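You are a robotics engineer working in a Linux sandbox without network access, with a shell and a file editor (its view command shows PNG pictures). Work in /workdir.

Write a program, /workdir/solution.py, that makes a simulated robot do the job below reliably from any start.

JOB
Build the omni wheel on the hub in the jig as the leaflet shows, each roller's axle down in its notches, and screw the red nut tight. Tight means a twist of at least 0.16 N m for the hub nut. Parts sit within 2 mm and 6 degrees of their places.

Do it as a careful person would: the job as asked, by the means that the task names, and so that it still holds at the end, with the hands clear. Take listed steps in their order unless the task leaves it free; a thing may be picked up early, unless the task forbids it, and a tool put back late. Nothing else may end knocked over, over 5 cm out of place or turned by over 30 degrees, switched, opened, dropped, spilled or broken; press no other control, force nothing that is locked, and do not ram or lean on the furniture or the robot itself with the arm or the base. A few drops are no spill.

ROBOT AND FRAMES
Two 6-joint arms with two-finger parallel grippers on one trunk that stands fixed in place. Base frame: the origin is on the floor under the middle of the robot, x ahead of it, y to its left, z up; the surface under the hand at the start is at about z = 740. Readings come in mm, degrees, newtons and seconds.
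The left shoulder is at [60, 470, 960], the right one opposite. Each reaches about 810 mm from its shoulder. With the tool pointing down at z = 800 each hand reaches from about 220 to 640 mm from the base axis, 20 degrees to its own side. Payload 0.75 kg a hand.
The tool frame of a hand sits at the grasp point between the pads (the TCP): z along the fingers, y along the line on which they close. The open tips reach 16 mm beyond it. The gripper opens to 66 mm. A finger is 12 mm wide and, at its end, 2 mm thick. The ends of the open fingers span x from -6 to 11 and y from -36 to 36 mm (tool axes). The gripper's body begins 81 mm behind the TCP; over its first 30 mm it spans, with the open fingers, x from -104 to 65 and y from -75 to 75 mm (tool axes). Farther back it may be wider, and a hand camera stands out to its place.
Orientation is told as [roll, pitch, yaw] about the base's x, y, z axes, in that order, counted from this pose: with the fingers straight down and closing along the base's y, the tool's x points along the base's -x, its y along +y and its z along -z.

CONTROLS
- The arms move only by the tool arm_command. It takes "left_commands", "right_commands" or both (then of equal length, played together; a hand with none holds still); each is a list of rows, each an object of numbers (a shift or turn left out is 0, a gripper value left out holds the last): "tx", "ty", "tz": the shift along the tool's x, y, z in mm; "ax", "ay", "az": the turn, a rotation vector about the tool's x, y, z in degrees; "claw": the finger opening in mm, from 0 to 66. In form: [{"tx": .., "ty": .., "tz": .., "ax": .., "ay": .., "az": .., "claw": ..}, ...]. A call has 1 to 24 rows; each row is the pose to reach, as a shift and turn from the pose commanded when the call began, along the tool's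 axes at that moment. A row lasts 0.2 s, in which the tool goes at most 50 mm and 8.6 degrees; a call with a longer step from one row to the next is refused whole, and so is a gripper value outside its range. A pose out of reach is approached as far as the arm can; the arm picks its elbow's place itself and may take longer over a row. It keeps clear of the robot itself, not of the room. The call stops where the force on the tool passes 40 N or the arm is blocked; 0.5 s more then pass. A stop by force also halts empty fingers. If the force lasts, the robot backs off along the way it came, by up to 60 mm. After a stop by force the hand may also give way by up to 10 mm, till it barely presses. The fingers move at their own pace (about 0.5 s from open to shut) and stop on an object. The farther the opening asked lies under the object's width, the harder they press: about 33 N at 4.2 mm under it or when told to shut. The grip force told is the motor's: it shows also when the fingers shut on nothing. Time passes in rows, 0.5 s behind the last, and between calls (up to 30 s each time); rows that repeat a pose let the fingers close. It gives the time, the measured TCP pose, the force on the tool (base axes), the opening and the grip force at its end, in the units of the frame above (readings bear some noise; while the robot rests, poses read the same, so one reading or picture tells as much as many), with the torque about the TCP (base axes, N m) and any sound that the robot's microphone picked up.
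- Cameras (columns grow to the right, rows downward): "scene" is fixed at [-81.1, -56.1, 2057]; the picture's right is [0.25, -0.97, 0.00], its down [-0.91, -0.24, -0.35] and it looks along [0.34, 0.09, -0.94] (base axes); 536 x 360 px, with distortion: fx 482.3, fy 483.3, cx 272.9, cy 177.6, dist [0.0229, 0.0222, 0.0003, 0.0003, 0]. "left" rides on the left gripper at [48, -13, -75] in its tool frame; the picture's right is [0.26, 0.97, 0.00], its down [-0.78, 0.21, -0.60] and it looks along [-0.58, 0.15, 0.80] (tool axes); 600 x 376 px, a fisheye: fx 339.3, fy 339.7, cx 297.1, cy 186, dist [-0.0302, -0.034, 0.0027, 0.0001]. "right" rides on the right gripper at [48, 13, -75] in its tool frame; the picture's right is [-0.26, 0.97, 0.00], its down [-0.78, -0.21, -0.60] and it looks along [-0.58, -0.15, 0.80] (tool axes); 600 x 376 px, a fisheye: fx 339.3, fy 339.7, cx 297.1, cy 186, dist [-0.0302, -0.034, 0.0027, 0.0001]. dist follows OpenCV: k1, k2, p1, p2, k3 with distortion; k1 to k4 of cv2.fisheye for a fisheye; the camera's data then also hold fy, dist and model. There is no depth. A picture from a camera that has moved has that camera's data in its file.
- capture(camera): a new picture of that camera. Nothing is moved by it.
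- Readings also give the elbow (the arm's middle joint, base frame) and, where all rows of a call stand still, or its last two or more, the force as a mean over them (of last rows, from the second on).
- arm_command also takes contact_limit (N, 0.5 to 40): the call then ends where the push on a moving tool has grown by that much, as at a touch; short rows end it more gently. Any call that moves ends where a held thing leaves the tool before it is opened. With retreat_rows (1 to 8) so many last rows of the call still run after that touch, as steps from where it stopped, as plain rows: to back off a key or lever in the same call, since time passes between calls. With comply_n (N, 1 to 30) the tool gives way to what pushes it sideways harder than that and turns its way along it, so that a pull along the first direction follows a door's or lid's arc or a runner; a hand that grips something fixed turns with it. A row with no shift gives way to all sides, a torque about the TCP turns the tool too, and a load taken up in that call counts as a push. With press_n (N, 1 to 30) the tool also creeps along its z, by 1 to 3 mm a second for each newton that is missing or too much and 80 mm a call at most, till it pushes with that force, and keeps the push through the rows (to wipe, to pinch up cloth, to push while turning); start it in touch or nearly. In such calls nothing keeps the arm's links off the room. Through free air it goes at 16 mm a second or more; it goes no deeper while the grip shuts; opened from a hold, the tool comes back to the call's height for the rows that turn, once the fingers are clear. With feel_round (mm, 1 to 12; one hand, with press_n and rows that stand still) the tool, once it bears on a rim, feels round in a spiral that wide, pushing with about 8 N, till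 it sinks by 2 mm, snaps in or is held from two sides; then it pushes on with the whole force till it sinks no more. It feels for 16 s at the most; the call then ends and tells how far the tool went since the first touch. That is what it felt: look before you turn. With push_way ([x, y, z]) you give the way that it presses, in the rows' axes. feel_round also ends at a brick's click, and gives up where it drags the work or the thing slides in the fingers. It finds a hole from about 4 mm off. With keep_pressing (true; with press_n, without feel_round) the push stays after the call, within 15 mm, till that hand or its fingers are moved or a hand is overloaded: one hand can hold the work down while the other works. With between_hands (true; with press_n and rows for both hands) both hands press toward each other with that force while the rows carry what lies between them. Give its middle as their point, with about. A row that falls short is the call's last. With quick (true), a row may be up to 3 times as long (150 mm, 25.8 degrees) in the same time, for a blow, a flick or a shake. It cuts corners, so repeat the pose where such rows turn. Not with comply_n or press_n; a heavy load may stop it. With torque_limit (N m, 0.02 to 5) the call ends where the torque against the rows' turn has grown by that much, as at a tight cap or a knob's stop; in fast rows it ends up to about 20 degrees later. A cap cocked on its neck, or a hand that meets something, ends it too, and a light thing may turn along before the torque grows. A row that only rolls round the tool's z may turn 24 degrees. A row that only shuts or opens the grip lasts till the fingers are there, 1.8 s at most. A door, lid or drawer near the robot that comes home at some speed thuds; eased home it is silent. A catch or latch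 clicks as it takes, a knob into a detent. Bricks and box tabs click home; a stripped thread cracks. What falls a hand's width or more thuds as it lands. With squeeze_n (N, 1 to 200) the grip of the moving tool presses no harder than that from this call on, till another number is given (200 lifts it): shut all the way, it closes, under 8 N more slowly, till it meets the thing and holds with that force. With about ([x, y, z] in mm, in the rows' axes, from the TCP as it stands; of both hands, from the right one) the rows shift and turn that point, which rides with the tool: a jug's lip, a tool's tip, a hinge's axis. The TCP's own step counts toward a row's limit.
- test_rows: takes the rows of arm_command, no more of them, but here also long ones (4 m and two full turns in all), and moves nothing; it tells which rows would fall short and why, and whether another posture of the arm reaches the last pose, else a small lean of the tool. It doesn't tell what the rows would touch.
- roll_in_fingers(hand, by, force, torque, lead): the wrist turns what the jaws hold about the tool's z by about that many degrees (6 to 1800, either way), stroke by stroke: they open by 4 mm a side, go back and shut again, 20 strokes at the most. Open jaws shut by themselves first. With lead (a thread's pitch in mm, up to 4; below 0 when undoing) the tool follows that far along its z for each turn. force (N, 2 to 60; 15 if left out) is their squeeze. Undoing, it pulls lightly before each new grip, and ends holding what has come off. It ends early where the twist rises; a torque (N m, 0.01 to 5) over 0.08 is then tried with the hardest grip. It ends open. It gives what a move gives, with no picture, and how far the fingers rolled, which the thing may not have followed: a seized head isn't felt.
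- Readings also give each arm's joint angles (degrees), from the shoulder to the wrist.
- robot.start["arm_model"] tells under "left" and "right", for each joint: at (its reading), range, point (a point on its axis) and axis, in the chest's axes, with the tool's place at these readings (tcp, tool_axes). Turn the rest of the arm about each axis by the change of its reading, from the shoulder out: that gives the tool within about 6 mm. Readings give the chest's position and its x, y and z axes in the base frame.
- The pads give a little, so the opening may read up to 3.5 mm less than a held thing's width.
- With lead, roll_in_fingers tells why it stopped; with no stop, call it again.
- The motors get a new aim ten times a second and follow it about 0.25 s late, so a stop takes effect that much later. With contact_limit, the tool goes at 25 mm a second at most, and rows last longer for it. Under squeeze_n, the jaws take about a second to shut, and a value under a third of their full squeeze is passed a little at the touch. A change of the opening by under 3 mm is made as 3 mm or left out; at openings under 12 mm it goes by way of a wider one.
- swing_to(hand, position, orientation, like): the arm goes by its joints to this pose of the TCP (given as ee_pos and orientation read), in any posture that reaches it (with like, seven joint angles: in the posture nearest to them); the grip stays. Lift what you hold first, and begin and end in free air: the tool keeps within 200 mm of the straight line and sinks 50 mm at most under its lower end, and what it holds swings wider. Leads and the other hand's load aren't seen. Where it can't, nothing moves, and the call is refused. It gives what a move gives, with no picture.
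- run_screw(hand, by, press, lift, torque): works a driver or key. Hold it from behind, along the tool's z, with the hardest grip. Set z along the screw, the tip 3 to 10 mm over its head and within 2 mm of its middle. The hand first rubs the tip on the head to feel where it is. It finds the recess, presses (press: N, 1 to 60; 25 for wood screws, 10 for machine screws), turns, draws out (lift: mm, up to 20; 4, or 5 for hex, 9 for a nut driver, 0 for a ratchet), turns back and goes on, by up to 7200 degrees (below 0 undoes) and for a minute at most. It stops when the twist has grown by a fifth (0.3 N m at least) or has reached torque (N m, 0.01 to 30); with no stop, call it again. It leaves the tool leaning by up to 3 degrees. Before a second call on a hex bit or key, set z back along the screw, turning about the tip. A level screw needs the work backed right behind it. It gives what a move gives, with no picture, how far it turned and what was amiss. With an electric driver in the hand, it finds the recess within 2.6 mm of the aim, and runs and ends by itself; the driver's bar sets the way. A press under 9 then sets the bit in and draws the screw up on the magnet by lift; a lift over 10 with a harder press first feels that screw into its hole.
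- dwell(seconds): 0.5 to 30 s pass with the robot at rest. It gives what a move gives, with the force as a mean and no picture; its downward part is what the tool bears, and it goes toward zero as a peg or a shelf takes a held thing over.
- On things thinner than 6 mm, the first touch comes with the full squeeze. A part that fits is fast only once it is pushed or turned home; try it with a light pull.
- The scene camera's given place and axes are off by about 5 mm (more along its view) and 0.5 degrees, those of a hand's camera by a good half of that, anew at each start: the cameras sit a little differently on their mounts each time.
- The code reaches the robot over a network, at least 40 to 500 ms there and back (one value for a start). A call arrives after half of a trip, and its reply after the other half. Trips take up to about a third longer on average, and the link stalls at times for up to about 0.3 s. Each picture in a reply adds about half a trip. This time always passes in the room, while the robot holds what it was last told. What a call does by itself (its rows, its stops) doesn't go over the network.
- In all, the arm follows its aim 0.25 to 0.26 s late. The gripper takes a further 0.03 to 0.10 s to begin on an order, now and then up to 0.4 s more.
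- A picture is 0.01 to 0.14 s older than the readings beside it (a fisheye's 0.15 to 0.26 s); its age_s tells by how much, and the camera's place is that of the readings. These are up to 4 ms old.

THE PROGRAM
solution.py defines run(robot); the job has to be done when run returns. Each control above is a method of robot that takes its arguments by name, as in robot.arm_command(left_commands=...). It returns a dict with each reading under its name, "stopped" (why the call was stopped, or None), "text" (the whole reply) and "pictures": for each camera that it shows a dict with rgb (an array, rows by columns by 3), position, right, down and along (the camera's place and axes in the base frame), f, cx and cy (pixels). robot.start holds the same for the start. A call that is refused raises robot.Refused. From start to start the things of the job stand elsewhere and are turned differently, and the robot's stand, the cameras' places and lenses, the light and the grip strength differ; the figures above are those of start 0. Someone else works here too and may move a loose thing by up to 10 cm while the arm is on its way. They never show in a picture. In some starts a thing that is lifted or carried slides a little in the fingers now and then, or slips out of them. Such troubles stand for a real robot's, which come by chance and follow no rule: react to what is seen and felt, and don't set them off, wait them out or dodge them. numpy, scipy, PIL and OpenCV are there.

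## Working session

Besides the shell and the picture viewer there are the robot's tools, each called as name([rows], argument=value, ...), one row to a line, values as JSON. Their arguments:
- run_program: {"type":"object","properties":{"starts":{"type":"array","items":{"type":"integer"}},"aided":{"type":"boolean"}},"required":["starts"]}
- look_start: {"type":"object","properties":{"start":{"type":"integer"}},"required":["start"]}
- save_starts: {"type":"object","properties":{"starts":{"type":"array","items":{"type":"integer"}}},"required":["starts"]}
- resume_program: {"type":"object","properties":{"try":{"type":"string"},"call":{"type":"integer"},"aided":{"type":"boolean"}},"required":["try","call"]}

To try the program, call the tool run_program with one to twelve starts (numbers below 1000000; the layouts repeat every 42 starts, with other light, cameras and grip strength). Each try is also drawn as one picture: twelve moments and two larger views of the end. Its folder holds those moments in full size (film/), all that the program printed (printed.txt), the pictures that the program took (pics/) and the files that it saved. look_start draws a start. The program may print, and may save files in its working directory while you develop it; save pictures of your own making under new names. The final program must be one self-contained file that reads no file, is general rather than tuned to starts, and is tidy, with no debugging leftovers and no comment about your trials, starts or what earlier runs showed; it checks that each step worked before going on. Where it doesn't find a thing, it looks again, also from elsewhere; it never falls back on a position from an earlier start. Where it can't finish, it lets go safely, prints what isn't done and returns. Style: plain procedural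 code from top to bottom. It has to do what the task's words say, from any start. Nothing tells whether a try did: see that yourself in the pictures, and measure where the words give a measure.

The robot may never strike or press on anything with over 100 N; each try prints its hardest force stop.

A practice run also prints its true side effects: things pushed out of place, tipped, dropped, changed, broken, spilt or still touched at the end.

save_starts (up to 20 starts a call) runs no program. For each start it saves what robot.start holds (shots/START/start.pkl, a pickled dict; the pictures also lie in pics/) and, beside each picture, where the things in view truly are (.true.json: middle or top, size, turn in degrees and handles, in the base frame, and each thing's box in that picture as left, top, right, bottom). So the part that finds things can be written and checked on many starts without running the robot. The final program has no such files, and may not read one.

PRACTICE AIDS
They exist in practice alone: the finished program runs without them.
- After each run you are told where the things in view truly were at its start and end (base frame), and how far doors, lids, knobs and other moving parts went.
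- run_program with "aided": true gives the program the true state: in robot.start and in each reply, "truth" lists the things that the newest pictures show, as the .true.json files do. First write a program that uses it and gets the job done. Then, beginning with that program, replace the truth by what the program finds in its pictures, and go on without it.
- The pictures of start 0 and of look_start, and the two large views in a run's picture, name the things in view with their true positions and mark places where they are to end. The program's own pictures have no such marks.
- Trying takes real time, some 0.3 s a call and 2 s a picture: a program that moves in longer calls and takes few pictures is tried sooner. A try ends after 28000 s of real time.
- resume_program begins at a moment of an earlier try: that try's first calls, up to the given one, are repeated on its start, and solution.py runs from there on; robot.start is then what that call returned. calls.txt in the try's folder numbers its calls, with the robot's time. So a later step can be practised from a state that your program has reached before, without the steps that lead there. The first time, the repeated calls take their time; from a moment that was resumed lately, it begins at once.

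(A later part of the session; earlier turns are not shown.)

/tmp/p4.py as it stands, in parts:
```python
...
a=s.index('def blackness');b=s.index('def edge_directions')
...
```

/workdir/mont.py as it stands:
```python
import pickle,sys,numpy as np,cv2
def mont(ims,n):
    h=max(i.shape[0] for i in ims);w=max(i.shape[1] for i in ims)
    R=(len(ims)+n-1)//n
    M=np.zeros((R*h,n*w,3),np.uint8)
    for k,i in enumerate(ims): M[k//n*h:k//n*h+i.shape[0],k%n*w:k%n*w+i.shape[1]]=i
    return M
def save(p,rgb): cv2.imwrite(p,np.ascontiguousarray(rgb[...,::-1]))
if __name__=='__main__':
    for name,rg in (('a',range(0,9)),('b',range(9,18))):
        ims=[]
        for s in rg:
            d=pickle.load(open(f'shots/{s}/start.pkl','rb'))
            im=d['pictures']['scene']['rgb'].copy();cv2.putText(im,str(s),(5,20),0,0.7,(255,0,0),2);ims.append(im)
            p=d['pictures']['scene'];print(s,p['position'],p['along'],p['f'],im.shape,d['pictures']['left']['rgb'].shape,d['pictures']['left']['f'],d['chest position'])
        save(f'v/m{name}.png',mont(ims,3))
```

```bash
cd /workdir && grep -n "" runs/052_start3034/log.txt | grep -v "nudge\|glide\|fit \|travel" | awk -F: '$1>330' | cut -c1-150 | grep -v "set_claw\|move_straight\|let_go\|-> True" | head -130; python3 - <<'E'
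import cv2,glob
from mont import mont,save
ps=sorted(glob.glob('runs/052_start3034/pics/*_scene.png'))
print(ps)
import numpy as np
ims=[cv2.resize(cv2.imread(p)[40:260,60:480,::-1],None,fx=2,fy=2,interpolation=cv2.INTER_CUBIC) for p in (ps[1],ps[2],ps[3],ps[4])]
save('v/a.png',mont(ims,2))
E
```

```text
332: 224   361  examine roller[612. 420. 752.] 75
337: 227   370 -> roller[618. 415. 752.]
338: 227   370 plan_move roller[618. 415. 752.] [8] -> plan(left 0.0 w24 <[489.2  83.1 783.4] y-90.0 t0.1>)
339: 227   370 take roller[618. 415. 752.] plan(left 0.0 w24 <[489.2  83.1 783.4] y-90.0 t0.1>)
356: 240   384 seat_roller roller[615. 417. 776.] plan(left 0.0 w24 <[489.2  83.1 783.4] y-90.0 t0.1>)
357: 240   384  hover left <[489.2  83.1 783.4] y-90.0 t0.1> 28
365: 244   390  line_up left <[489.2  83.1 783.4] y-90.0 t0.1> 15.5 [1.6 0.7]
401: 266   408 === checkpoint 3
402: 266   408 locate roller 3
403: 266   408  examine roller[456. 424. 752.] 50
409: 268   412 -> roller[462. 420. 752.]
410: 268   412 plan_move roller[462. 420. 752.] [7] -> plan(left -0.3 w24 <[524.5  97.8 783.4] y-45.0 t0.1>)
411: 268   412 take roller[462. 420. 752.] plan(left -0.3 w24 <[524.5  97.8 783.4] y-45.0 t0.1>)
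428: 281   427 seat_roller roller[458. 418. 774.] plan(left -0.3 w24 <[524.5  97.8 783.4] y-45.0 t0.1>)
429: 281   427  hover left <[524.5  97.8 783.4] y135.0 t5.1> 28
437: 286   438  line_up left <[524.5  97.8 783.4] y-45.0 t0.1> 15.5 [1.6 0.7]
476: 310   456 === checkpoint 4
477: 310   456 locate roller 3
478: 310   456  examine roller[360. 356. 752.] 50
482: 313   463 -> roller[364. 352. 752.]
483: 313   463 plan_move roller[364. 352. 752.] [6] -> plan(left 1.5 w24 <[453.7 168.5 783.3] y135.0 t0.1>)
484: 313   463 take roller[364. 352. 752.] plan(left 1.5 w24 <[453.7 168.5 783.3] y135.0 t0.1>)
503: 328   481 seat_roller roller[359. 357. 775.] plan(left 1.5 w24 <[453.7 168.5 783.3] y135.0 t0.1>)
504: 328   481  hover left <[453.7 168.5 783.3] y-45.0 t0.1> 28
512: 333   490  line_up left <[453.7 168.5 783.3] y135.0 t0.1> 15.5 [1.6 0.7]
550: 356   507 === checkpoint 5
551: 356   507 locate roller 3
552: 356   507  examine roller[440. 216. 752.] 50
556: 358   512 -> roller[444. 220. 752.]
557: 358   512 plan_move roller[444. 220. 752.] [5] -> plan(left 0.1 w24 <[439.1 133.1 783.3] y-180.0 t0.1>)
558: 358   512 take roller[444. 220. 752.] plan(left 0.1 w24 <[439.1 133.1 783.3] y-180.0 t0.1>)
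575: 371   527 seat_roller roller[439. 220. 774.] plan(left 0.1 w24 <[439.1 133.1 783.3] y-180.0 t0.1>)
576: 371   527  hover left <[439.1 133.1 783.3] y-180.0 t0.1> 28
584: 375   532  line_up left <[439.1 133.1 783.3] y-180.0 t0.1> 15.5 [1.6 0.7]
611: 391   545 === checkpoint 6
612: 391   545 locate roller 3
613: 391   545 -> roller[536. 418. 752.]
614: 391   545 plan_move roller[536. 418. 752.] [4] -> plan(left 0.2 w24 <[489.1 183.1 783.3] y90.0 t0.1>)
615: 391   545 take roller[536. 418. 752.] plan(left 0.2 w24 <[489.1 183.1 783.3] y90.0 t0.1>)
632: 405   568 seat_roller roller[533. 421. 773.] plan(left 0.2 w24 <[489.1 183.1 783.3] y90.0 t0.1>)
633: 405   568  hover left <[489.1 183.1 783.3] y-90.0 t5.1> 28
641: 409   575  line_up left <[489.1 183.1 783.3] y90.0 t0.1> 15.5 [1.6 0.7]
668: 425   588 === checkpoint 7
669: 425   588 locate roller 3
670: 425   588  examine roller[480.  16. 752.] 50
674: 428   596 -> roller[480.  21. 752.]
675: 428   596 plan_move roller[480.  21. 752.] [3] -> plan(left 0.8 w24 <[539.1 133.2 783.4] y0.0 t0.1>)
676: 428   596 take roller[480.  21. 752.] plan(left 0.8 w24 <[539.1 133.2 783.4] y0.0 t0.1>)
693: 441   609 seat_roller roller[481.  21. 774.] plan(left 0.8 w24 <[539.1 133.2 783.4] y0.0 t0.1>)
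694: 441   609  hover left <[539.1 133.2 783.4] y-180.0 t5.0> 28
702: 445   614  line_up left <[539.1 133.2 783.4] y0.0 t0.1> 15.5 [1.6 0.7]
730: 461   627 === checkpoint 8
731: 461   627 locate roller 3
732: 461   627 -> roller[471. 369. 761.]
733: 461   627 plan_move roller[471. 369. 761.] [. .] -> plan(left 0.2 w24 <[524.5 168.5 783.3] y45.0 t0.1>)
734: 461   627 take roller[471. 369. 761.] plan(left 0.2 w24 <[524.5 168.5 783.3] y45.0 t0.1>)
751: 476   650 seat_roller roller[468. 369. 783.] plan(left 0.2 w24 <[524.5 168.5 783.3] y45.0 t0.1>)
752: 476   650  hover left <[524.5 168.5 783.3] y-135.0 t0.1> 28
760: 481   661  line_up left <[524.5 168.5 783.3] y45.0 t0.1> 15.5 [1.6 0.7]
786: 496   673 === checkpoint 9
787: 496   673 locate roller 3
788: 496   673  examine roller[634.  92. 752.] 50
805: 498   676 -> roller[638.  86. 752.]
806: 498   676 plan_move roller[638.  86. 752.] [.] -> plan(left inf w24 <[453.8  97.8 783.4] y-135.0 t0.1>)
807: 498   676 locate roller 3
808: 498   676  survey
810: 501   694 -> roller[638.  86. 752.]
811: 501   694 plan_move roller[638.  86. 752.] [.] -> plan(left inf w24 <[453.8  97.8 783.4] y-135.0 t0.1>)
812: 501   694 locate roller 3
813: 501   694  survey
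814: 502   694  examine roller[ 626. -272.  752.] 75
830: 504   707  -> False
831: 504   707  examine roller[ 700. -272.  752.] 75
847: 506   713  -> False
848: 506   713 -> roller[638.  86. 752.]
849: 506   713 plan_move roller[638.  86. 752.] [.] -> plan(left inf w24 <[453.8  97.8 783.4] y-135.0 t0.1>)
850: 506   713 locate roller 3
851: 506   713  survey
853: 508   727  examine roller[ 628. -270.  752.] 75
869: 510   734  -> False
870: 510   734  examine roller[ 700. -272.  752.] 75
886: 512   740  -> False
887: 512   740  survey
889: 514   750  search_wheel roller
891: 517   761   seek_on_wheel left . roller[454. 133. 794.]
907: 517   761   -> False
909: 519   770   seek_on_wheel left . roller[507. 103. 794.]
925: 519   770   -> False
927: 521   778   seek_on_wheel left . roller[507. 163. 794.]
943: 521   778   -> False
944: 521   778  sweep_table roller 40
951: 533   807  examine roller[ 602. -284.  752.] 50
968: 537   823  -> False
969: 537   823  examine roller[ 664. -258.  752.] 50
985: 539   829  -> False
986: 539   829 -> roller[638.  86. 752.]
987: 539   829 plan_move roller[638.  86. 752.] [.] -> plan(left inf w24 <[453.8  97.8 783.4] y-135.0 t0.1>)
988: 539   829 locate roller 7
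989: 539   829  survey
991: 541   843  examine roller[ 628. -270.  752.] 75
1007: 543   850  -> False
1008: 543   850  examine roller[ 698. -270.  752.] 75
1024: 545   856  -> False
1025: 545   856 -> roller[638.  86. 752.]
1026: 545   856 plan_move roller[638.  86. 752.] [.] -> plan(left inf w24 <[453.8  97.8 783.4] y-135.0 t0.1>)
1027: 545   856 locate roller 7
1028: 545   856  survey
1030: 547   870  examine roller[ 626. -270.  752.] 75
1046: 549   878  -> False
1047: 549   878  examine roller[ 700. -272.  752.] 75
1063: 551   883  -> False
1064: 551   883 -> roller[638.  86. 752.]
1065: 551   883 plan_move roller[638.  86. 752.] [.] -> plan(left inf w24 <[453.8  97.8 783.4] y-135.0 t0.1>)
1066: 551   883 locate roller 7
1067: 551   883  survey
1069: 553   898  examine roller[ 626. -272.  752.] 75
1085: 555   905  -> False
1086: 555   905  examine roller[ 700. -272.  752.] 75
1102: 557   911  -> False
1103: 557   911 -> roller[638.  86. 752.]
1104: 557   911 plan_move roller[638.  86. 752.] [.] -> plan(left inf w24 <[453.8  97.8 783.4] y-135.0 t0.1>)
1105: 557   911 locate roller 7
1106: 557   911  survey
1108: 559   925  examine roller[ 626. -272.  752.] 75
1124: 561   932  -> False
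1125: 561   932  examine roller[ 700. -272.  752.] 75
1141: 563   939  -> False
1142: 563   939  survey
1144: 565   949  search_wheel roller
1146: 568   960   seek_on_wheel left . roller[454. 133. 794.]
['runs/052_start3034/pics/000_scene.png', 'runs/052_start3034/pics/008_scene.png', 'runs/052_start3034/pics/029_scene.png', 'runs/052_start3034/pics/255_scene.png', 'runs/052_start3034/pics/544_scene.png', 'runs/052_start3034/pics/545_scene.png', 'runs/052_start3034/pics/551_scene.png', 'runs/052_start3034/pics/557_scene.png', 'runs/052_start3034/pics/586_scene.png', 'runs/052_start3034/pics/592_scene.png', 'runs/052_start3034/pics/598_scene.png', 'runs/052_start3034/pics/604_scene.png', 'runs/052_start3034/pics/610_scene.png', 'runs/052_start3034/pics/643_scene.png', 'runs/052_start3034/pics/644_scene.png', 'runs/052_start3034/pics/650_scene.png', 'runs/052_start3034/pics/656_scene.png', 'runs/052_start3034/pics/662_scene.png', 'runs/052_start3034/pics/668_scene.png', 'runs/052_start3034/pics/674_scene.png', 'runs/052_start3034/pics/680_scene.png']
```

View /workdir/v/a.png

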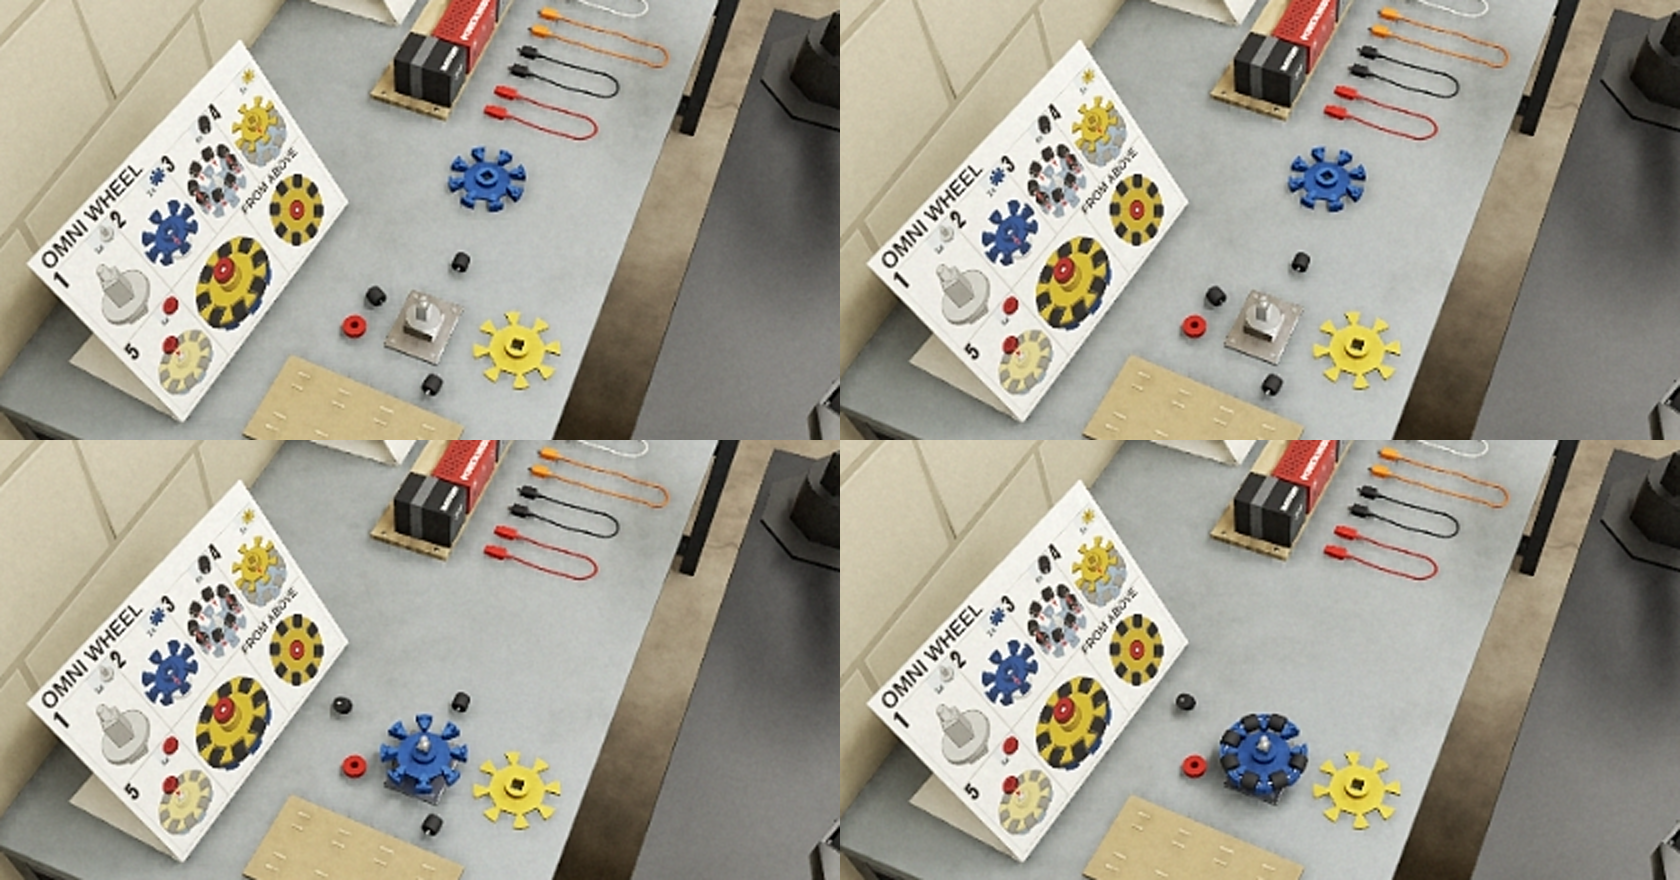

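```bash
cd /workdir && cat e51.py; python3 - <<'E'
import cv2,glob,numpy as np
from mont import mont,save
ps=sorted(glob.glob('runs/052_start3034/pics/*_left.png'),key=lambda p:int(p.split('/')[-1].split('_')[0]))
sel=[p for p in ps if 180<int(p.split('/')[-1].split('_')[0])<256]+[p for p in ps if 535<int(p.split('/')[-1].split('_')[0])<543]
print(sel)
ims=[]
for p in sel:
    im=cv2.imread(p)[...,::-1].copy();cv2.putText(im,p.split('/')[-1],(5,15),0,.5,(255,255,0),1);ims.append(im)
save('v/a.png',mont(ims,3))
E
```

```text
from dv import *
run=glob.glob('runs/'+sys.argv[1])[0];a,b=int(sys.argv[2]),int(sys.argv[3]);st=int(sys.argv[4]) if len(sys.argv)>4 else 1
ps=[p for p in sorted(glob.glob(run+'/pics/*.png'),key=lambda p:int(p.split('/')[-1].split('_')[0])) if a<=int(p.split('/')[-1].split('_')[0])<=b][::st]
ims=[]
for p in ps:
    im=cv2.resize(cv2.imread(p)[...,::-1],(400,250),interpolation=cv2.INTER_AREA);im=((im/255.)**.7*255).astype(np.uint8);cv2.putText(im,p.split('/')[-1],(5,15),0,.5,(255,255,0),1);ims.append(im)
save(sys.argv[5] if len(sys.argv)>5 else 'v/a.png',mont(ims,4))
['runs/052_start3034/pics/209_left.png', 'runs/052_start3034/pics/211_left.png', 'runs/052_start3034/pics/214_left.png', 'runs/052_start3034/pics/216_left.png', 'runs/052_start3034/pics/226_left.png', 'runs/052_start3034/pics/229_left.png', 'runs/052_start3034/pics/250_left.png', 'runs/052_start3034/pics/252_left.png', 'runs/052_start3034/pics/538_left.png', 'runs/052_start3034/pics/540_left.png']
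```

View /workdir/v/a.png

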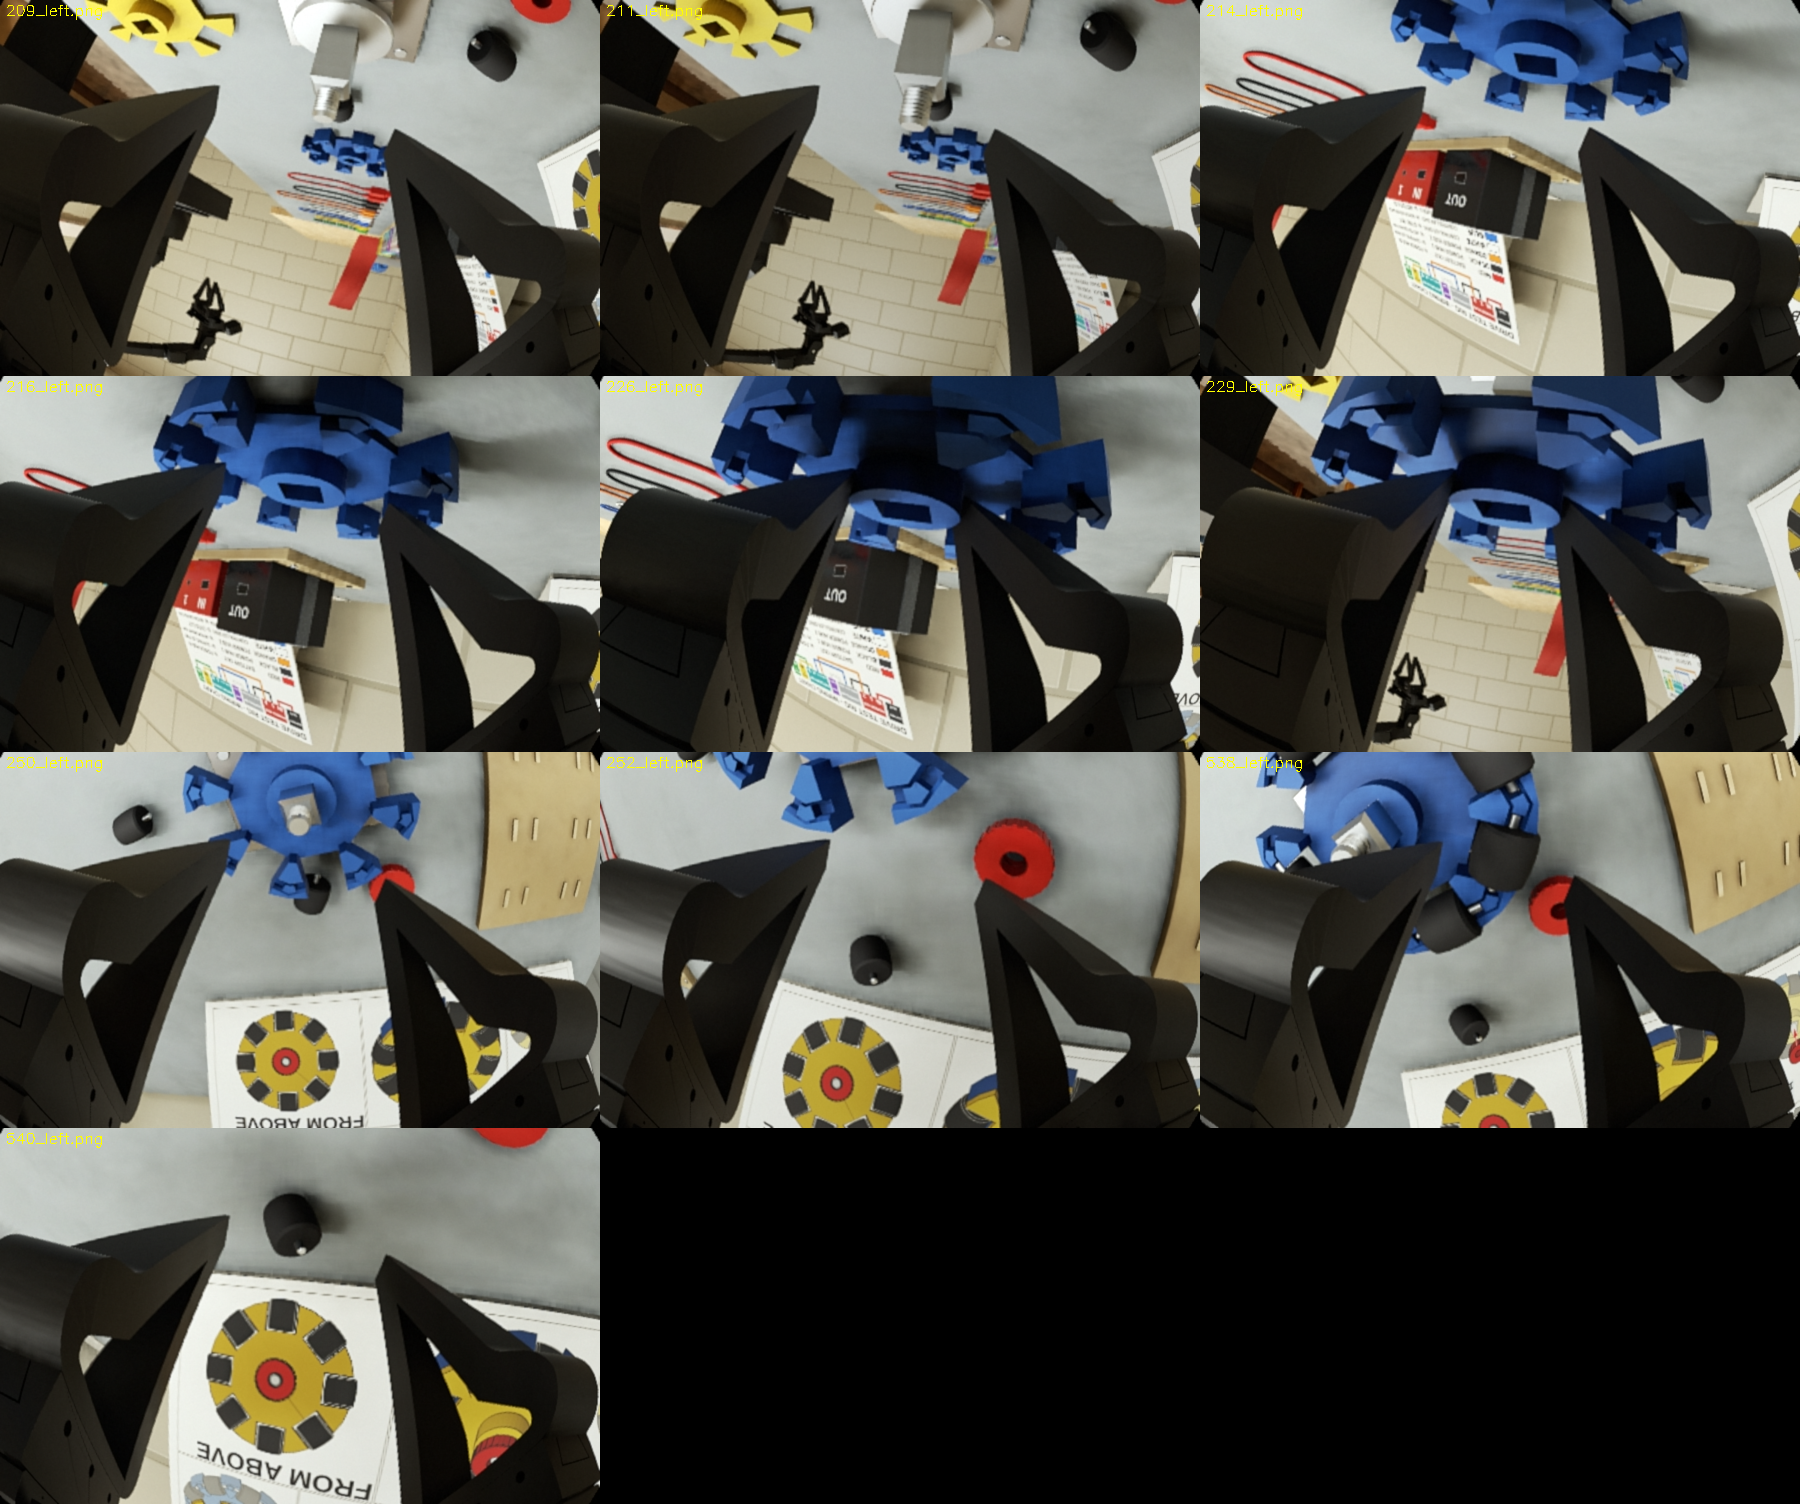

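```bash
cd /workdir && cat e33.py | head -30; cat src/b_parts.py; sed -n 1,200p src/e_motion.py
```

```text
from dv import *
class Un(pickle.Unpickler):
    def persistent_load(s,k): return MODELS.get(k)
def ck(p):
    n,v=Un(open(p,'rb')).load();vars(job).update(v)
if __name__=='__main__':
  for p in sorted(glob.glob('runs/02[2-8]*/ck2.pkl')):
    try: ck(p)
    except Exception as e: print(p,e);continue
    print(p[5:-8],*[f"{h} {Rotation.from_matrix(a.at_wheel[0]).as_rotvec(degrees=True).round(1)} {a.at_wheel[1].round()}" for h,a in job.arms.items()])
# ------------------------------------------------------------------ the parts and the gripper
# The origin of the hub, a plate or the nut is the middle of its underside; a plate's x points
# through a pocket. The origin of a roller is its middle, and its y is the axle.

FLANGE_TOP, SHANK_TOP, STUD_TOP = 31.8, 62.8, 75.7
NOTCHED_HEIGHT, STAR_HEIGHT, NUT_HEIGHT = 14.6, 16.0, 14.5
SEAT = (50.0, 0.0, 11.5)  # the middle of a roller whose axle is down in the notches
BARREL = np.array([(-10.6, 10.25), (-9.85, 11.05), (-7.5, 11.4), (-5, 11.65), (-2.5, 11.8), (0, 11.85),
                   (2.5, 11.8), (5, 11.65), (7.5, 11.4), (9.85, 11.05), (10.6, 10.25)])  # (y, radius)
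RED, YELLOW, BLUE = [0, 1], [1, 2], [2, 0]  # a strong and a weak colour channel of each paint
TIP = 15.3  # the finger tips along the tool's z
TIPS = np.array([3.3, 0.0, TIP])  # the point midway between them, in the tool's axes
TIPS_DOWN = spin("y", 180) @ shift(-TIPS)  # the tool pointing down with that point at the origin


def part(name, lines, solids, **more):
    edges = traced(lines)
    usual = dict(radius=max((norm(corners[:, :2], axis=1).max() for _, corners in solids), default=0),
                 edges=lambda eye: edges, dark=False, rough_grasps=[], lift=0.0, axis=2, least_share=0.55, viewing=80,
                 doubt=(15, 15, 15, 5, 5, 8), doubt_in_hand=(4, 4, 4, 5, 5, 5))
    return SimpleNamespace(name=name, solids=solids, **{**usual, **more})


def make_grasps(poses, width, risk=0.0):
    """Tool poses in a part's own axes, each with the part's width between the fingers and a cost for its risk."""
    return np.array([(tool, width, risk) for tool in poses], [("pose", float, (4, 4)), ("width", float), ("risk", float)])


def boss_grasps(height, yaws, width):
    """Grasps that take a round boss of this height by its sides, at several leans."""
    return make_grasps([shift(UP * (height + 5 * np.sin(np.radians(abs(lean))))) @ spin("z", yaw) @ spin("y", lean) @ TIPS_DOWN
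                        for yaw in yaws for lean in range(-45, 50, 5)], width)


def with_mirror(half):
    """The outline of a plate's arm from its half; the arm's middle lies at 22.5 degrees."""
    half = np.array(half, float)
    return np.vstack([half, (half @ np.array([[1, 1], [1, -1]]) / np.sqrt(2))[::-1]])


def on_arm(x):
    return x, x * np.tan(np.pi / 8)


def make_plate(name, arm_lines, arm_solids, height, paint):
    """A plate from one of its eight arms: a disc with a round boss and a square hole."""
    turns = spin("z", np.arange(0, 360, 45))
    lines = [placed(turn, line) for turn in turns for line in arm_lines]
    lines += [loop(circle(17), height), loop(circle(17), 3.7), loop(oblong(8.15, 8.15), height)]
    solids = [body for turn in turns for body in solids_at(turn, arm_solids)]
    solids += [prism(circle(40.2, 8, 22.5), 0, 3.7), prism(circle(17, 24), 0, height)]
    return part(name, lines, solids, twins=turns[::2], bulk=prism(circle(61, 16), 0, height),
                grasps=boss_grasps(height - 8.5, range(0, 90, 10), 34), yaws=range(0, 90, 5),
                face=level(circle(28, 16), 3.7), paint=paint,
                shell=np.vstack([level(circle(radius, 24), z) for radius in (20, 40, 60) for z in (0, height)]))


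def make_notched_plate():
    top, side = NOTCHED_HEIGHT, 11.75
    inner = with_mirror([(33.9, side), (46.4, side), on_arm(46.4)])
    outer = with_mirror([on_arm(53.75), (53.75, side), (58.4, side), on_arm(55.5)])
    stop = with_mirror([(48, 17), (52.5, 17), on_arm(52.5)])
    foot = with_mirror([(37.2, side), (58.4, side), on_arm(55.5)])
    floor = with_mirror([(48, side), (52.5, side)])
    pocket = np.array([(37.2, -side), (37.2, side)])
    lines = [loop(inner, top), level(outer, top), level(stop, top), level(foot, 0), level(pocket, 0), level(pocket, 3.7),
             level(floor[:2], 9.8), level(floor[2:], 9.8), *uprights(outer[[2, 5]], 0, top), *uprights(inner[[0, 5]], 3.7, top)]
    solids = [prism(inner, 0, top), prism(outer[:4], 0, top), prism(outer[4:], 0, top), prism(stop, 0, top),
              prism(np.vstack([inner, outer]), 0, 9.4)]
    return make_plate("notched plate", lines, solids, top, BLUE)


def make_star_plate():
    arm = with_mirror([(37.2, 12.05), (58.5, 12.05), on_arm(55.45)])
    lines = [level(np.vstack([(37.2, -12.05), arm]), z) for z in (0, 3.85)]
    return make_plate("star plate", lines, [prism(arm, 0, 3.85)], STAR_HEIGHT, YELLOW)


def make_hub():
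    base, block, shank, chamfer = oblong(39.8, 49.65), oblong(21.95, 21.95), oblong(8.05, 8.05), oblong(6.1, 6.1)
    lines = [loop(base, 0), loop(base, 4.7), loop(block, 4.7), loop(block, 26), *uprights(block, 4.7, 26),
             loop(circle(23.65), FLANGE_TOP), loop(shank, FLANGE_TOP), loop(shank, 60.2), *uprights(shank, FLANGE_TOP, 60.2),
             loop(chamfer, SHANK_TOP), loop(circle(4.05, 16), STUD_TOP)]
    lines += [loop(circle(3.3, 12) + bolt, 6.9) for bolt in oblong(30.1, 40.2)]
    solids = [prism(base, 0, 4.7), prism(block, 0, 26), prism(circle(23.65, 24), 26, FLANGE_TOP),
              solid(level(shank, 0), level(shank, 60.2), level(chamfer, SHANK_TOP)),
              solid(level(circle(5, 12), 0), level(circle(5, 12), STUD_TOP - 1), level(circle(4.05, 12), STUD_TOP))]
    return part("hub", lines, solids, least_share=0.45)


def make_nut():
    """A knurled disc on a narrow collar."""
    lines = [loop(circle(16, 64), NUT_HEIGHT), loop(circle(16, 64), 5.1), loop(circle(5.45, 32), NUT_HEIGHT)]
    bulk = prism(circle(16, 24), 0, NUT_HEIGHT)
    return part("nut", lines, [prism(circle(16, 32), 5.1, NUT_HEIGHT)], twins=spin("z", np.arange(0, 360, 10)), bulk=bulk,
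                grasps=boss_grasps(4.0, [0], 32), shell=bulk[1], yaws=[0], viewing=50, least_share=0.62,
                face=level(circle(11, 16), NUT_HEIGHT), paint=RED,
                doubt=(15, 15, 15, 3, 3, 0.01), doubt_in_hand=(3, 3, 3, 3, 3, 0.01))


def make_hub_top():
    """What shows of the hub above a plate."""
    shank = oblong(8.05, 8.05)
    lines = [loop(shank, 60.2), *uprights(shank, 46, 60.2), loop(oblong(6.1, 6.1), SHANK_TOP), loop(circle(4.05, 16), STUD_TOP)]
    return part("hub top", lines, make_hub().solids)


def barrel_outline(eye, ends=True):
    """The silhouette of a roller as the eye sees it: both flanks and the rims of its ends."""
    y, radius = BARREL[1:-1].T
    bearing, distance = np.arctan2(eye[2], eye[0]), np.hypot(eye[0], eye[2])
    graze = np.arccos(np.clip((radius + np.gradient(radius, y) * (eye[1] - y)) / distance, -1, 1))
    lines = [np.c_[radius * np.cos(bearing + side * graze), y, radius * np.sin(bearing + side * graze)] for side in (1, -1)]
    for end, (rim, shoulder) in ((-1, BARREL[:2]), (1, BARREL[:-3:-1])) if ends else ():
        beyond = end * (eye[1] - rim[0])
        y, radius = shoulder if abs(beyond) > distance else rim
        angles = bearing + np.pi * (beyond > 0) + np.linspace(-1.25, 1.25, 17)
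        lines.append(np.c_[radius * np.cos(angles), np.full(17, y), radius * np.sin(angles)])
    return traced(lines, 1.2)


def roller_outline(eye):
    """The silhouette of the barrel and of the ends of its axle."""
    across = 1.5 * unit(np.cross((0, 1, 0), eye))
    axle = [np.outer((11.2, 16.2), (0, end, 0)) + side * across for end in (1, -1) for side in (1, -1)]
    return [np.vstack(pair) for pair in zip(barrel_outline(eye), traced(axle, 1.2))]


def make_roller():
    """A barrel on a thin axle. It is seated when held across the barrel; the rough grasps only serve to shift it."""
    def rings(profile, count):
        return np.vstack([level(circle(radius, count), y)[:, [0, 2, 1]] for y, radius in profile])

    def rough(yaws, leans, height, width, risk):
        return make_grasps([spin("z", yaw) @ spin("y", lean) @ shift(UP * height) @ TIPS_DOWN
                            for yaw, lean in grid(yaws, np.outer((1, -1), leans).ravel())], width, risk)

    body, axle = solid(rings(BARREL[[0, 2, 8, 10]], 16)), solid(rings([(-16.5, 1.5), (16.5, 1.5)], 6))
    across = [spin("z", 90) @ spin("y", lean) @ shift((-lean / 25, 0, -4)) @ TIPS_DOWN for lean in range(-50, 55, 5)]
    aslant = rough((25, 40, 55, 72, 108, 125, 140, 155), range(20, 60, 5), -2, 28.5, 1.0)
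    by_the_axle = rough((-16, -8, 0, 8, 16), (30, 40, 50), -2, 31.5, 1.0)
    by_the_ends = [rough(yaws, (30, 40, 50), 4.5, 24.5, risk) for yaws, risk in (((-8, 0, 8), 1.5), ((-20, 20), 7.0))]
    rolls = spin("y", np.arange(0, 360, 5))
    return part("roller", [axle[1]], [axle, body], edges=barrel_outline, dark=True, lift=12.0, axis=1,
                twins=np.vstack([rolls, rolls @ spin("z", 180)]), bulk=prism(circle(16, 12), -12, 12),
                grasps=make_grasps(across, 24), rough_grasps=[aslant, by_the_axle, *by_the_ends],
                shell=np.vstack([body[1], axle[1]]), yaws=range(0, 180, 12), viewing=50, least_share=0.62,
                doubt=(15, 15, 15, 3, 0.01, 15), doubt_in_hand=(0.7, 3, 3, 2, 0.01, 1))


def finger_section(opening, side, back):
    """The corners of a finger's cross-section, this far back from its tip."""
    far, near = -1.35 - 0.353 * back, 8.5 + 0.198 * back
    inner, outer = opening / 2 + 0.096 * back, opening / 2 + 1.7 + 0.436 * back
    return level([(far, side * inner), (near, side * inner), (near, side * outer), (far, side * outer)], TIP - back)


def finger_solids(opening):
    """The fingers and their mounts, which hide part of a hand's picture."""
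    fingers = [solid(finger_section(opening, side, 0), finger_section(opening, side, 96)) for side in (1, -1)]
    mounts = [prism(oblong(25, 12) + (2, side * (opening / 2 + 18)), -81, -47) for side in (1, -1)]
    return fingers + mounts


def finger_edges(opening):
    """The edges of the fingers that the hand's own camera sees."""
    lines = []
    for side in (1, -1):
        def edge(corner, *backs):
            return np.array([finger_section(opening, side, back)[corner] for back in backs])
        lines += [finger_section(opening, side, 0)[:2], edge(0, 1.5, 45), edge(1, 10, 30), edge(2, 2, 28)]
    return part("fingers", lines, [])


def gripper_points(opening):
    """Points on the fingers and in their rail, the camera and the housings, for keeping them clear of things."""
    backs = (0, 1.5, 3, 5, 7.5, 10, 14, 19, 25, 32, 40, 50, 62, 78)
    sections = [finger_section(opening, side, back) for side in (1, -1) for back in backs]
    fingers = [traced([np.vstack([section, section[:1]])], 6 + (TIP - section[0, 2]) / 8)[0] for section in sections]
    boxes = [((-20, 20), (-75, 75), (-104, -81)), ((45, 65), (-25, 25), (-93, -70)),
             ((-104, -57), (-24, 24), (-136, -96)), ((-35, 25), (-30, 30), (-180, -122))]
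    body = [grid(*[np.linspace(low, high, 2 + (high - low) // 21) for low, high in box]) for box in boxes]
    return np.vstack(sections + fingers + body)


HUB, HUB_TOP, NOTCHED, STAR = make_hub(), make_hub_top(), make_notched_plate(), make_star_plate()
NUT, ROLLER, PLATES = make_nut(), make_roller(), (NOTCHED, STAR)
FLANKS = SimpleNamespace(**{**vars(ROLLER), "edges": lambda eye: barrel_outline(eye, ends=False)})  # of a seated roller
WHOLE_ROLLER = SimpleNamespace(**{**vars(ROLLER), "edges": roller_outline, "dark": False, "doubt": (15, 15, 15, 15, 0.01, 15)})


# ------------------------------------------------------------------ moving the arms
# Each arm has three poses: its aim (what the motors are told), its reading, and its true pose,
# which is the reading corrected by what the hand's camera last saw of the hub or the wheel.

UPPER_ARM, FOREARM, HAND_LENGTH = 305.94, 300.0, 199.7
FOLDED = (-25, 120, 0, 85, 0)  # the joints of a parked arm, from the shoulder on
FINGERS_DOWN = np.diag([-1.0, 1.0, -1.0])
TRUNK = [prism(oblong(300, 700) - (112, 0), TABLE, 838)]  # the slab that carries the arms, with a margin


def tool_at(hand, joints):
    """The tool's pose for waist, shoulder, elbow, and the wrist's roll, pitch and roll."""
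    waist, shoulder, elbow, roll, pitch, twist = np.moveaxis(np.asarray(joints, float), -1, 0)
    return (shift(SHOULDERS[hand]) @ spin("z", waist) @ spin("y", shoulder) @ shift(UP * UPPER_ARM) @ spin("y", elbow)
            @ shift(UP * FOREARM) @ spin("z", roll) @ spin("y", pitch) @ spin("z", twist) @ shift(UP * HAND_LENGTH))


def joints_for(hand, tool, straightest=0.0):
    """The joints that give the tool's pose; out of reach, the elbow stays at its straightest."""
    x, y, z = np.moveaxis(tool[..., :3, 3] - HAND_LENGTH * tool[..., :3, 2] - SHOULDERS[hand], -1, 0)
    bend = (x * x + y * y + z * z - UPPER_ARM ** 2 - FOREARM ** 2) / (2 * UPPER_ARM * FOREARM)
    elbow = np.arccos(np.clip(bend, -1, np.cos(np.radians(straightest))))
    shoulder = np.arctan2(np.hypot(x, y), z) - np.arctan2(FOREARM * np.sin(elbow), UPPER_ARM + FOREARM * np.cos(elbow))
    waist, shoulder, elbow = np.degrees([np.arctan2(y, x), shoulder, elbow])
    wrist = spin("y", -shoulder - elbow) @ spin("z", -waist) @ tool
    angles = np.degrees([np.arctan2(wrist[..., 1, 2], wrist[..., 0, 2]), np.arccos(wrist[..., 2, 2].clip(-1, 1)),
                         np.arctan2(wrist[..., 2, 1], -wrist[..., 2, 0])])
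    return np.stack([waist, shoulder, elbow, *angles], -1)


def as_true(hand, reading):
    arm = job.arms[hand]
    return pose(arm.turn @ reading[..., :3, :3], reading[..., :3, 3] + arm.offset)


def as_read(hand, true):
    arm = job.arms[hand]
    return pose(arm.turn.T @ true[..., :3, :3], true[..., :3, 3] - arm.offset)


def tool_now(hand):
    return as_true(hand, job.arms[hand].reading)


def note_readings(reply):
    for hand, arm in job.arms.items():
        angles = Rotation.from_euler("xyz", reply[hand + "_orientation"], degrees=True)
        arm.reading = pose(angles.as_matrix() @ FINGERS_DOWN, reply[hand + "_ee_pos"])
        arm.opening, arm.force = reply[hand + "_gripper_width"], np.array(reply[hand + "_force"])
    return reply


def with_sag(hand, joints, rising):
    """The aim at which the soft arm comes to these joints; its shoulder lags most while it rises."""
    reach = norm((tool_at(hand, joints)[:3, 3] - SHOULDERS[hand])[:2])
    shoulder = 0.15 + 0.0035 * reach if rising else 0.0006 * reach
    return tool_at(hand, joints - np.array([0, shoulder, 0.5, 0, 0, 0]))


def swing(hand, aim):
    """Moves by the joints in free air; this also fixes the aim that later rows count from."""
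    angles = Rotation.from_matrix(aim[:3, :3] @ FINGERS_DOWN).as_euler("xyz", degrees=True)
    note_readings(job.robot.swing_to(hand=hand, position=aim[:3, 3].tolist(), orientation=angles.tolist()))
    job.arms[hand].aim = aim


def stay(hand):
    """Sets the aim to where the arm is, which lets go of any push; close to the trunk, the hand backs off first."""
    arm = job.arms[hand]
    try:
        swing(hand, with_sag(hand, joints_for(hand, arm.reading, 12), False))
    except job.robot.Refused:
        note_readings(job.robot.arm_command(**{hand + "_commands": [{"tz": -20}, {"tz": -45}]}))
        swing(hand, with_sag(hand, joints_for(hand, arm.reading, 12), False))


def send(hand, aims, claw=None, **options):
    """Plays the aims as rows and tells whether they ran to their end."""
    arm = job.arms[hand]
    path, last = [], arm.aim
    for aim in aims:
        step, turn = aim[:3, 3] - last[:3, 3], turn_between(last, aim)
        count = max(1, int(np.ceil(max(norm(step) / 45, norm(turn) / 7))))
        path += [shift(step * share) @ turned(last, turn * share) for share in np.arange(1, count + 1) / count]
        last = aim
    for first in range(0, len(path), 24):
        rows = []
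        for aim in path[first:first + 24]:
            change = inv(arm.aim) @ aim
            values = np.r_[change[:3, 3], Rotation.from_matrix(change[:3, :3]).as_rotvec(degrees=True)]
            rows.append(dict(zip(("tx", "ty", "tz", "ax", "ay", "az"), values.tolist())))
            if claw is not None:
                rows[-1]["claw"] = float(claw)
        reply = note_readings(job.robot.arm_command(**{hand + "_commands": rows}, **options))
        arm.aim, arm.stopped = aim, reply["stopped"] or ""
        if reply["stopped"] or "out of reach" in reply["text"]:
            stay(hand)
            return False
    return True


def follow(hand, path, claw=None, **options):
    """Takes the tool through true poses, allowing for the arm's sag."""
    joints = joints_for(hand, np.array([job.arms[hand].reading, *as_read(hand, np.array(path))]), 13)
    rising = np.diff(joints[:, 1]) < -0.05
    job.arms[hand].sway = 0
    return send(hand, [with_sag(hand, *step) for step in zip(joints[1:], rising)], claw, **options)


def move_straight(hand, step, claw=None):
    """A straight move that begins gently, for leaving a tight place."""
    shares = np.linspace(0, 1, 3 + int(norm(step) / 8))[1:] ** 1.5
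    return follow(hand, shift(shares[:, None] * step) @ tool_now(hand), claw)


def nudge(hand, step):
    """Shifts the aim by a small step without turning it; a sideways reversal first takes up the waist's friction."""
    arm = job.arms[hand]
    sideways = np.cross(UP, arm.reading[:3, 3] - SHOULDERS[hand])
    sway = step @ unit(sideways)
    if abs(sway) > 0.25:
        step = step + (np.sign(sway) - arm.sway) * 0.0017 * sideways
        arm.sway = np.sign(sway)
    return send(hand, [shift(step) @ arm.aim])


def obstacles(hand, but=None, give=0.0):
    """The solids of the trunk and of all on the table; loose rollers, which can be pushed aside, count as smaller by give."""
    solids = job.fixtures + solids_at(shift(job.arms[hand].offset), TRUNK)
    for thing in job.things:
        if thing is not but and all(thing is not arm.held for arm in job.arms.values()):
            shrink = (0, 0, 0, give * (thing.model is ROLLER and not thing.fitted))
            bodies = solids_at(thing.pose, thing.model.solids if thing.measured else [thing.model.bulk])
            solids += [(planes + shrink, corners) for planes, corners in bodies]
    return solids


def travel(hand, goal, claw=None):
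    """Goes to a true pose over whatever is in the way, no higher than needed, and arrives from above."""
    arm = job.arms[hand]
    start = tool_now(hand)
    ends = joints_for(hand, np.array([arm.reading, as_read(hand, goal)]), 13)
    count = 4 * int(np.ceil(max(abs(ends[1] - ends[0]) / (3.2, 4, 7, 6.5, 6.5, 6.5)) + 1e-3))
    path = as_true(hand, tool_at(hand, np.linspace(*ends, count + 1)))
    path[:, 2, 3] = np.linspace(start[2, 3], goal[2, 3], count + 1)

    points = np.vstack([gripper_points(opening) for opening in {arm.opening, claw or arm.opening}])
    if arm.held:
        points = np.vstack([points, placed(arm.in_hand, arm.held.model.shell)])
    lifts = np.arange(0, 200, 10)
    lifted = shift(lifts[:, None, None] * UP) @ path
    gaps = clearance(lifted.reshape(-1, 4, 4), points, obstacles(hand), 18).reshape(len(lifts), -1)
    run = np.r_[0, np.cumsum(norm(np.diff(placed(path, points[::10]), axis=0), axis=2).max(1))]
    wanted = np.minimum(np.minimum(gaps[0, 0] + 0.4 * run, gaps[0, -1] + 0.4 * (run[-1] - run)), 17) - 0.5
    needed = lifts[(gaps < wanted).sum(0).clip(None, len(lifts) - 1)]
    needed = (needed - 0.7 * (abs(run - run[:, None]) - 25).clip(0)).max(1)

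    route = shift(needed[:, None] * UP) @ path
    route = [*route[0 if needed[0] > 3 else 4:-1:4], shift(UP * max(needed[-1], 9)) @ goal, shift(UP * 4) @ goal, goal, goal]
    arm.parked = False
    return follow(hand, route, claw)


def park_pose(hand, eye):
    """The pose, up and aside, in which the arm hides the least of the table from the eye."""
    def shadow(waist):
        tool = tool_at(hand, (waist, *FOLDED))
        elbow = placed(shift(SHOULDERS[hand]) @ spin("z", waist) @ spin("y", FOLDED[0]), UP * UPPER_ARM)
        balls = traced([np.array([SHOULDERS[hand], elbow, tool[:3, 3] + UP * HAND_LENGTH, tool[:3, 3]])], 50)[0] - eye
        return (sights @ balls.T > np.sqrt((norm(balls, axis=1) ** 2 - 80 ** 2).clip(0))).any(1).sum()

    sights = unit(level(grid(np.arange(200, 700, 20), spread(450, 20)), TABLE) - eye)
    return tool_at(hand, (min(np.sign(SHOULDERS[hand][1]) * np.array([45, 70, 90]), key=shadow), *FOLDED))


def swing_aside(hand):
    """Parks the hand from its starting pose, in several swings, as a single one may stray too far from the straight line."""
    ends = joints_for(hand, np.array([job.arms[hand].reading, job.arms[hand].berth]))
    for joints in np.linspace(*ends, 4)[1:]:
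        swing(hand, tool_at(hand, joints))


def park(hand):
    """Takes the hand up and aside, out of the other's way and out of the scene camera's view."""
    if not job.arms[hand].parked:
        travel(hand, as_true(hand, job.arms[hand].berth))
        job.arms[hand].parked = True


def use(hand):
    park("left" if hand == "right" else "right")


def lead_point(hand):
    """Where the origin of the hand's load is; with no load, the point between the finger tips."""
    arm = job.arms[hand]
    return placed(tool_now(hand), arm.in_hand[:3, 3] if arm.held else TIPS)


def glide(hand, goal, way, until, stride=3.5, steer=0.6, push=6):
```

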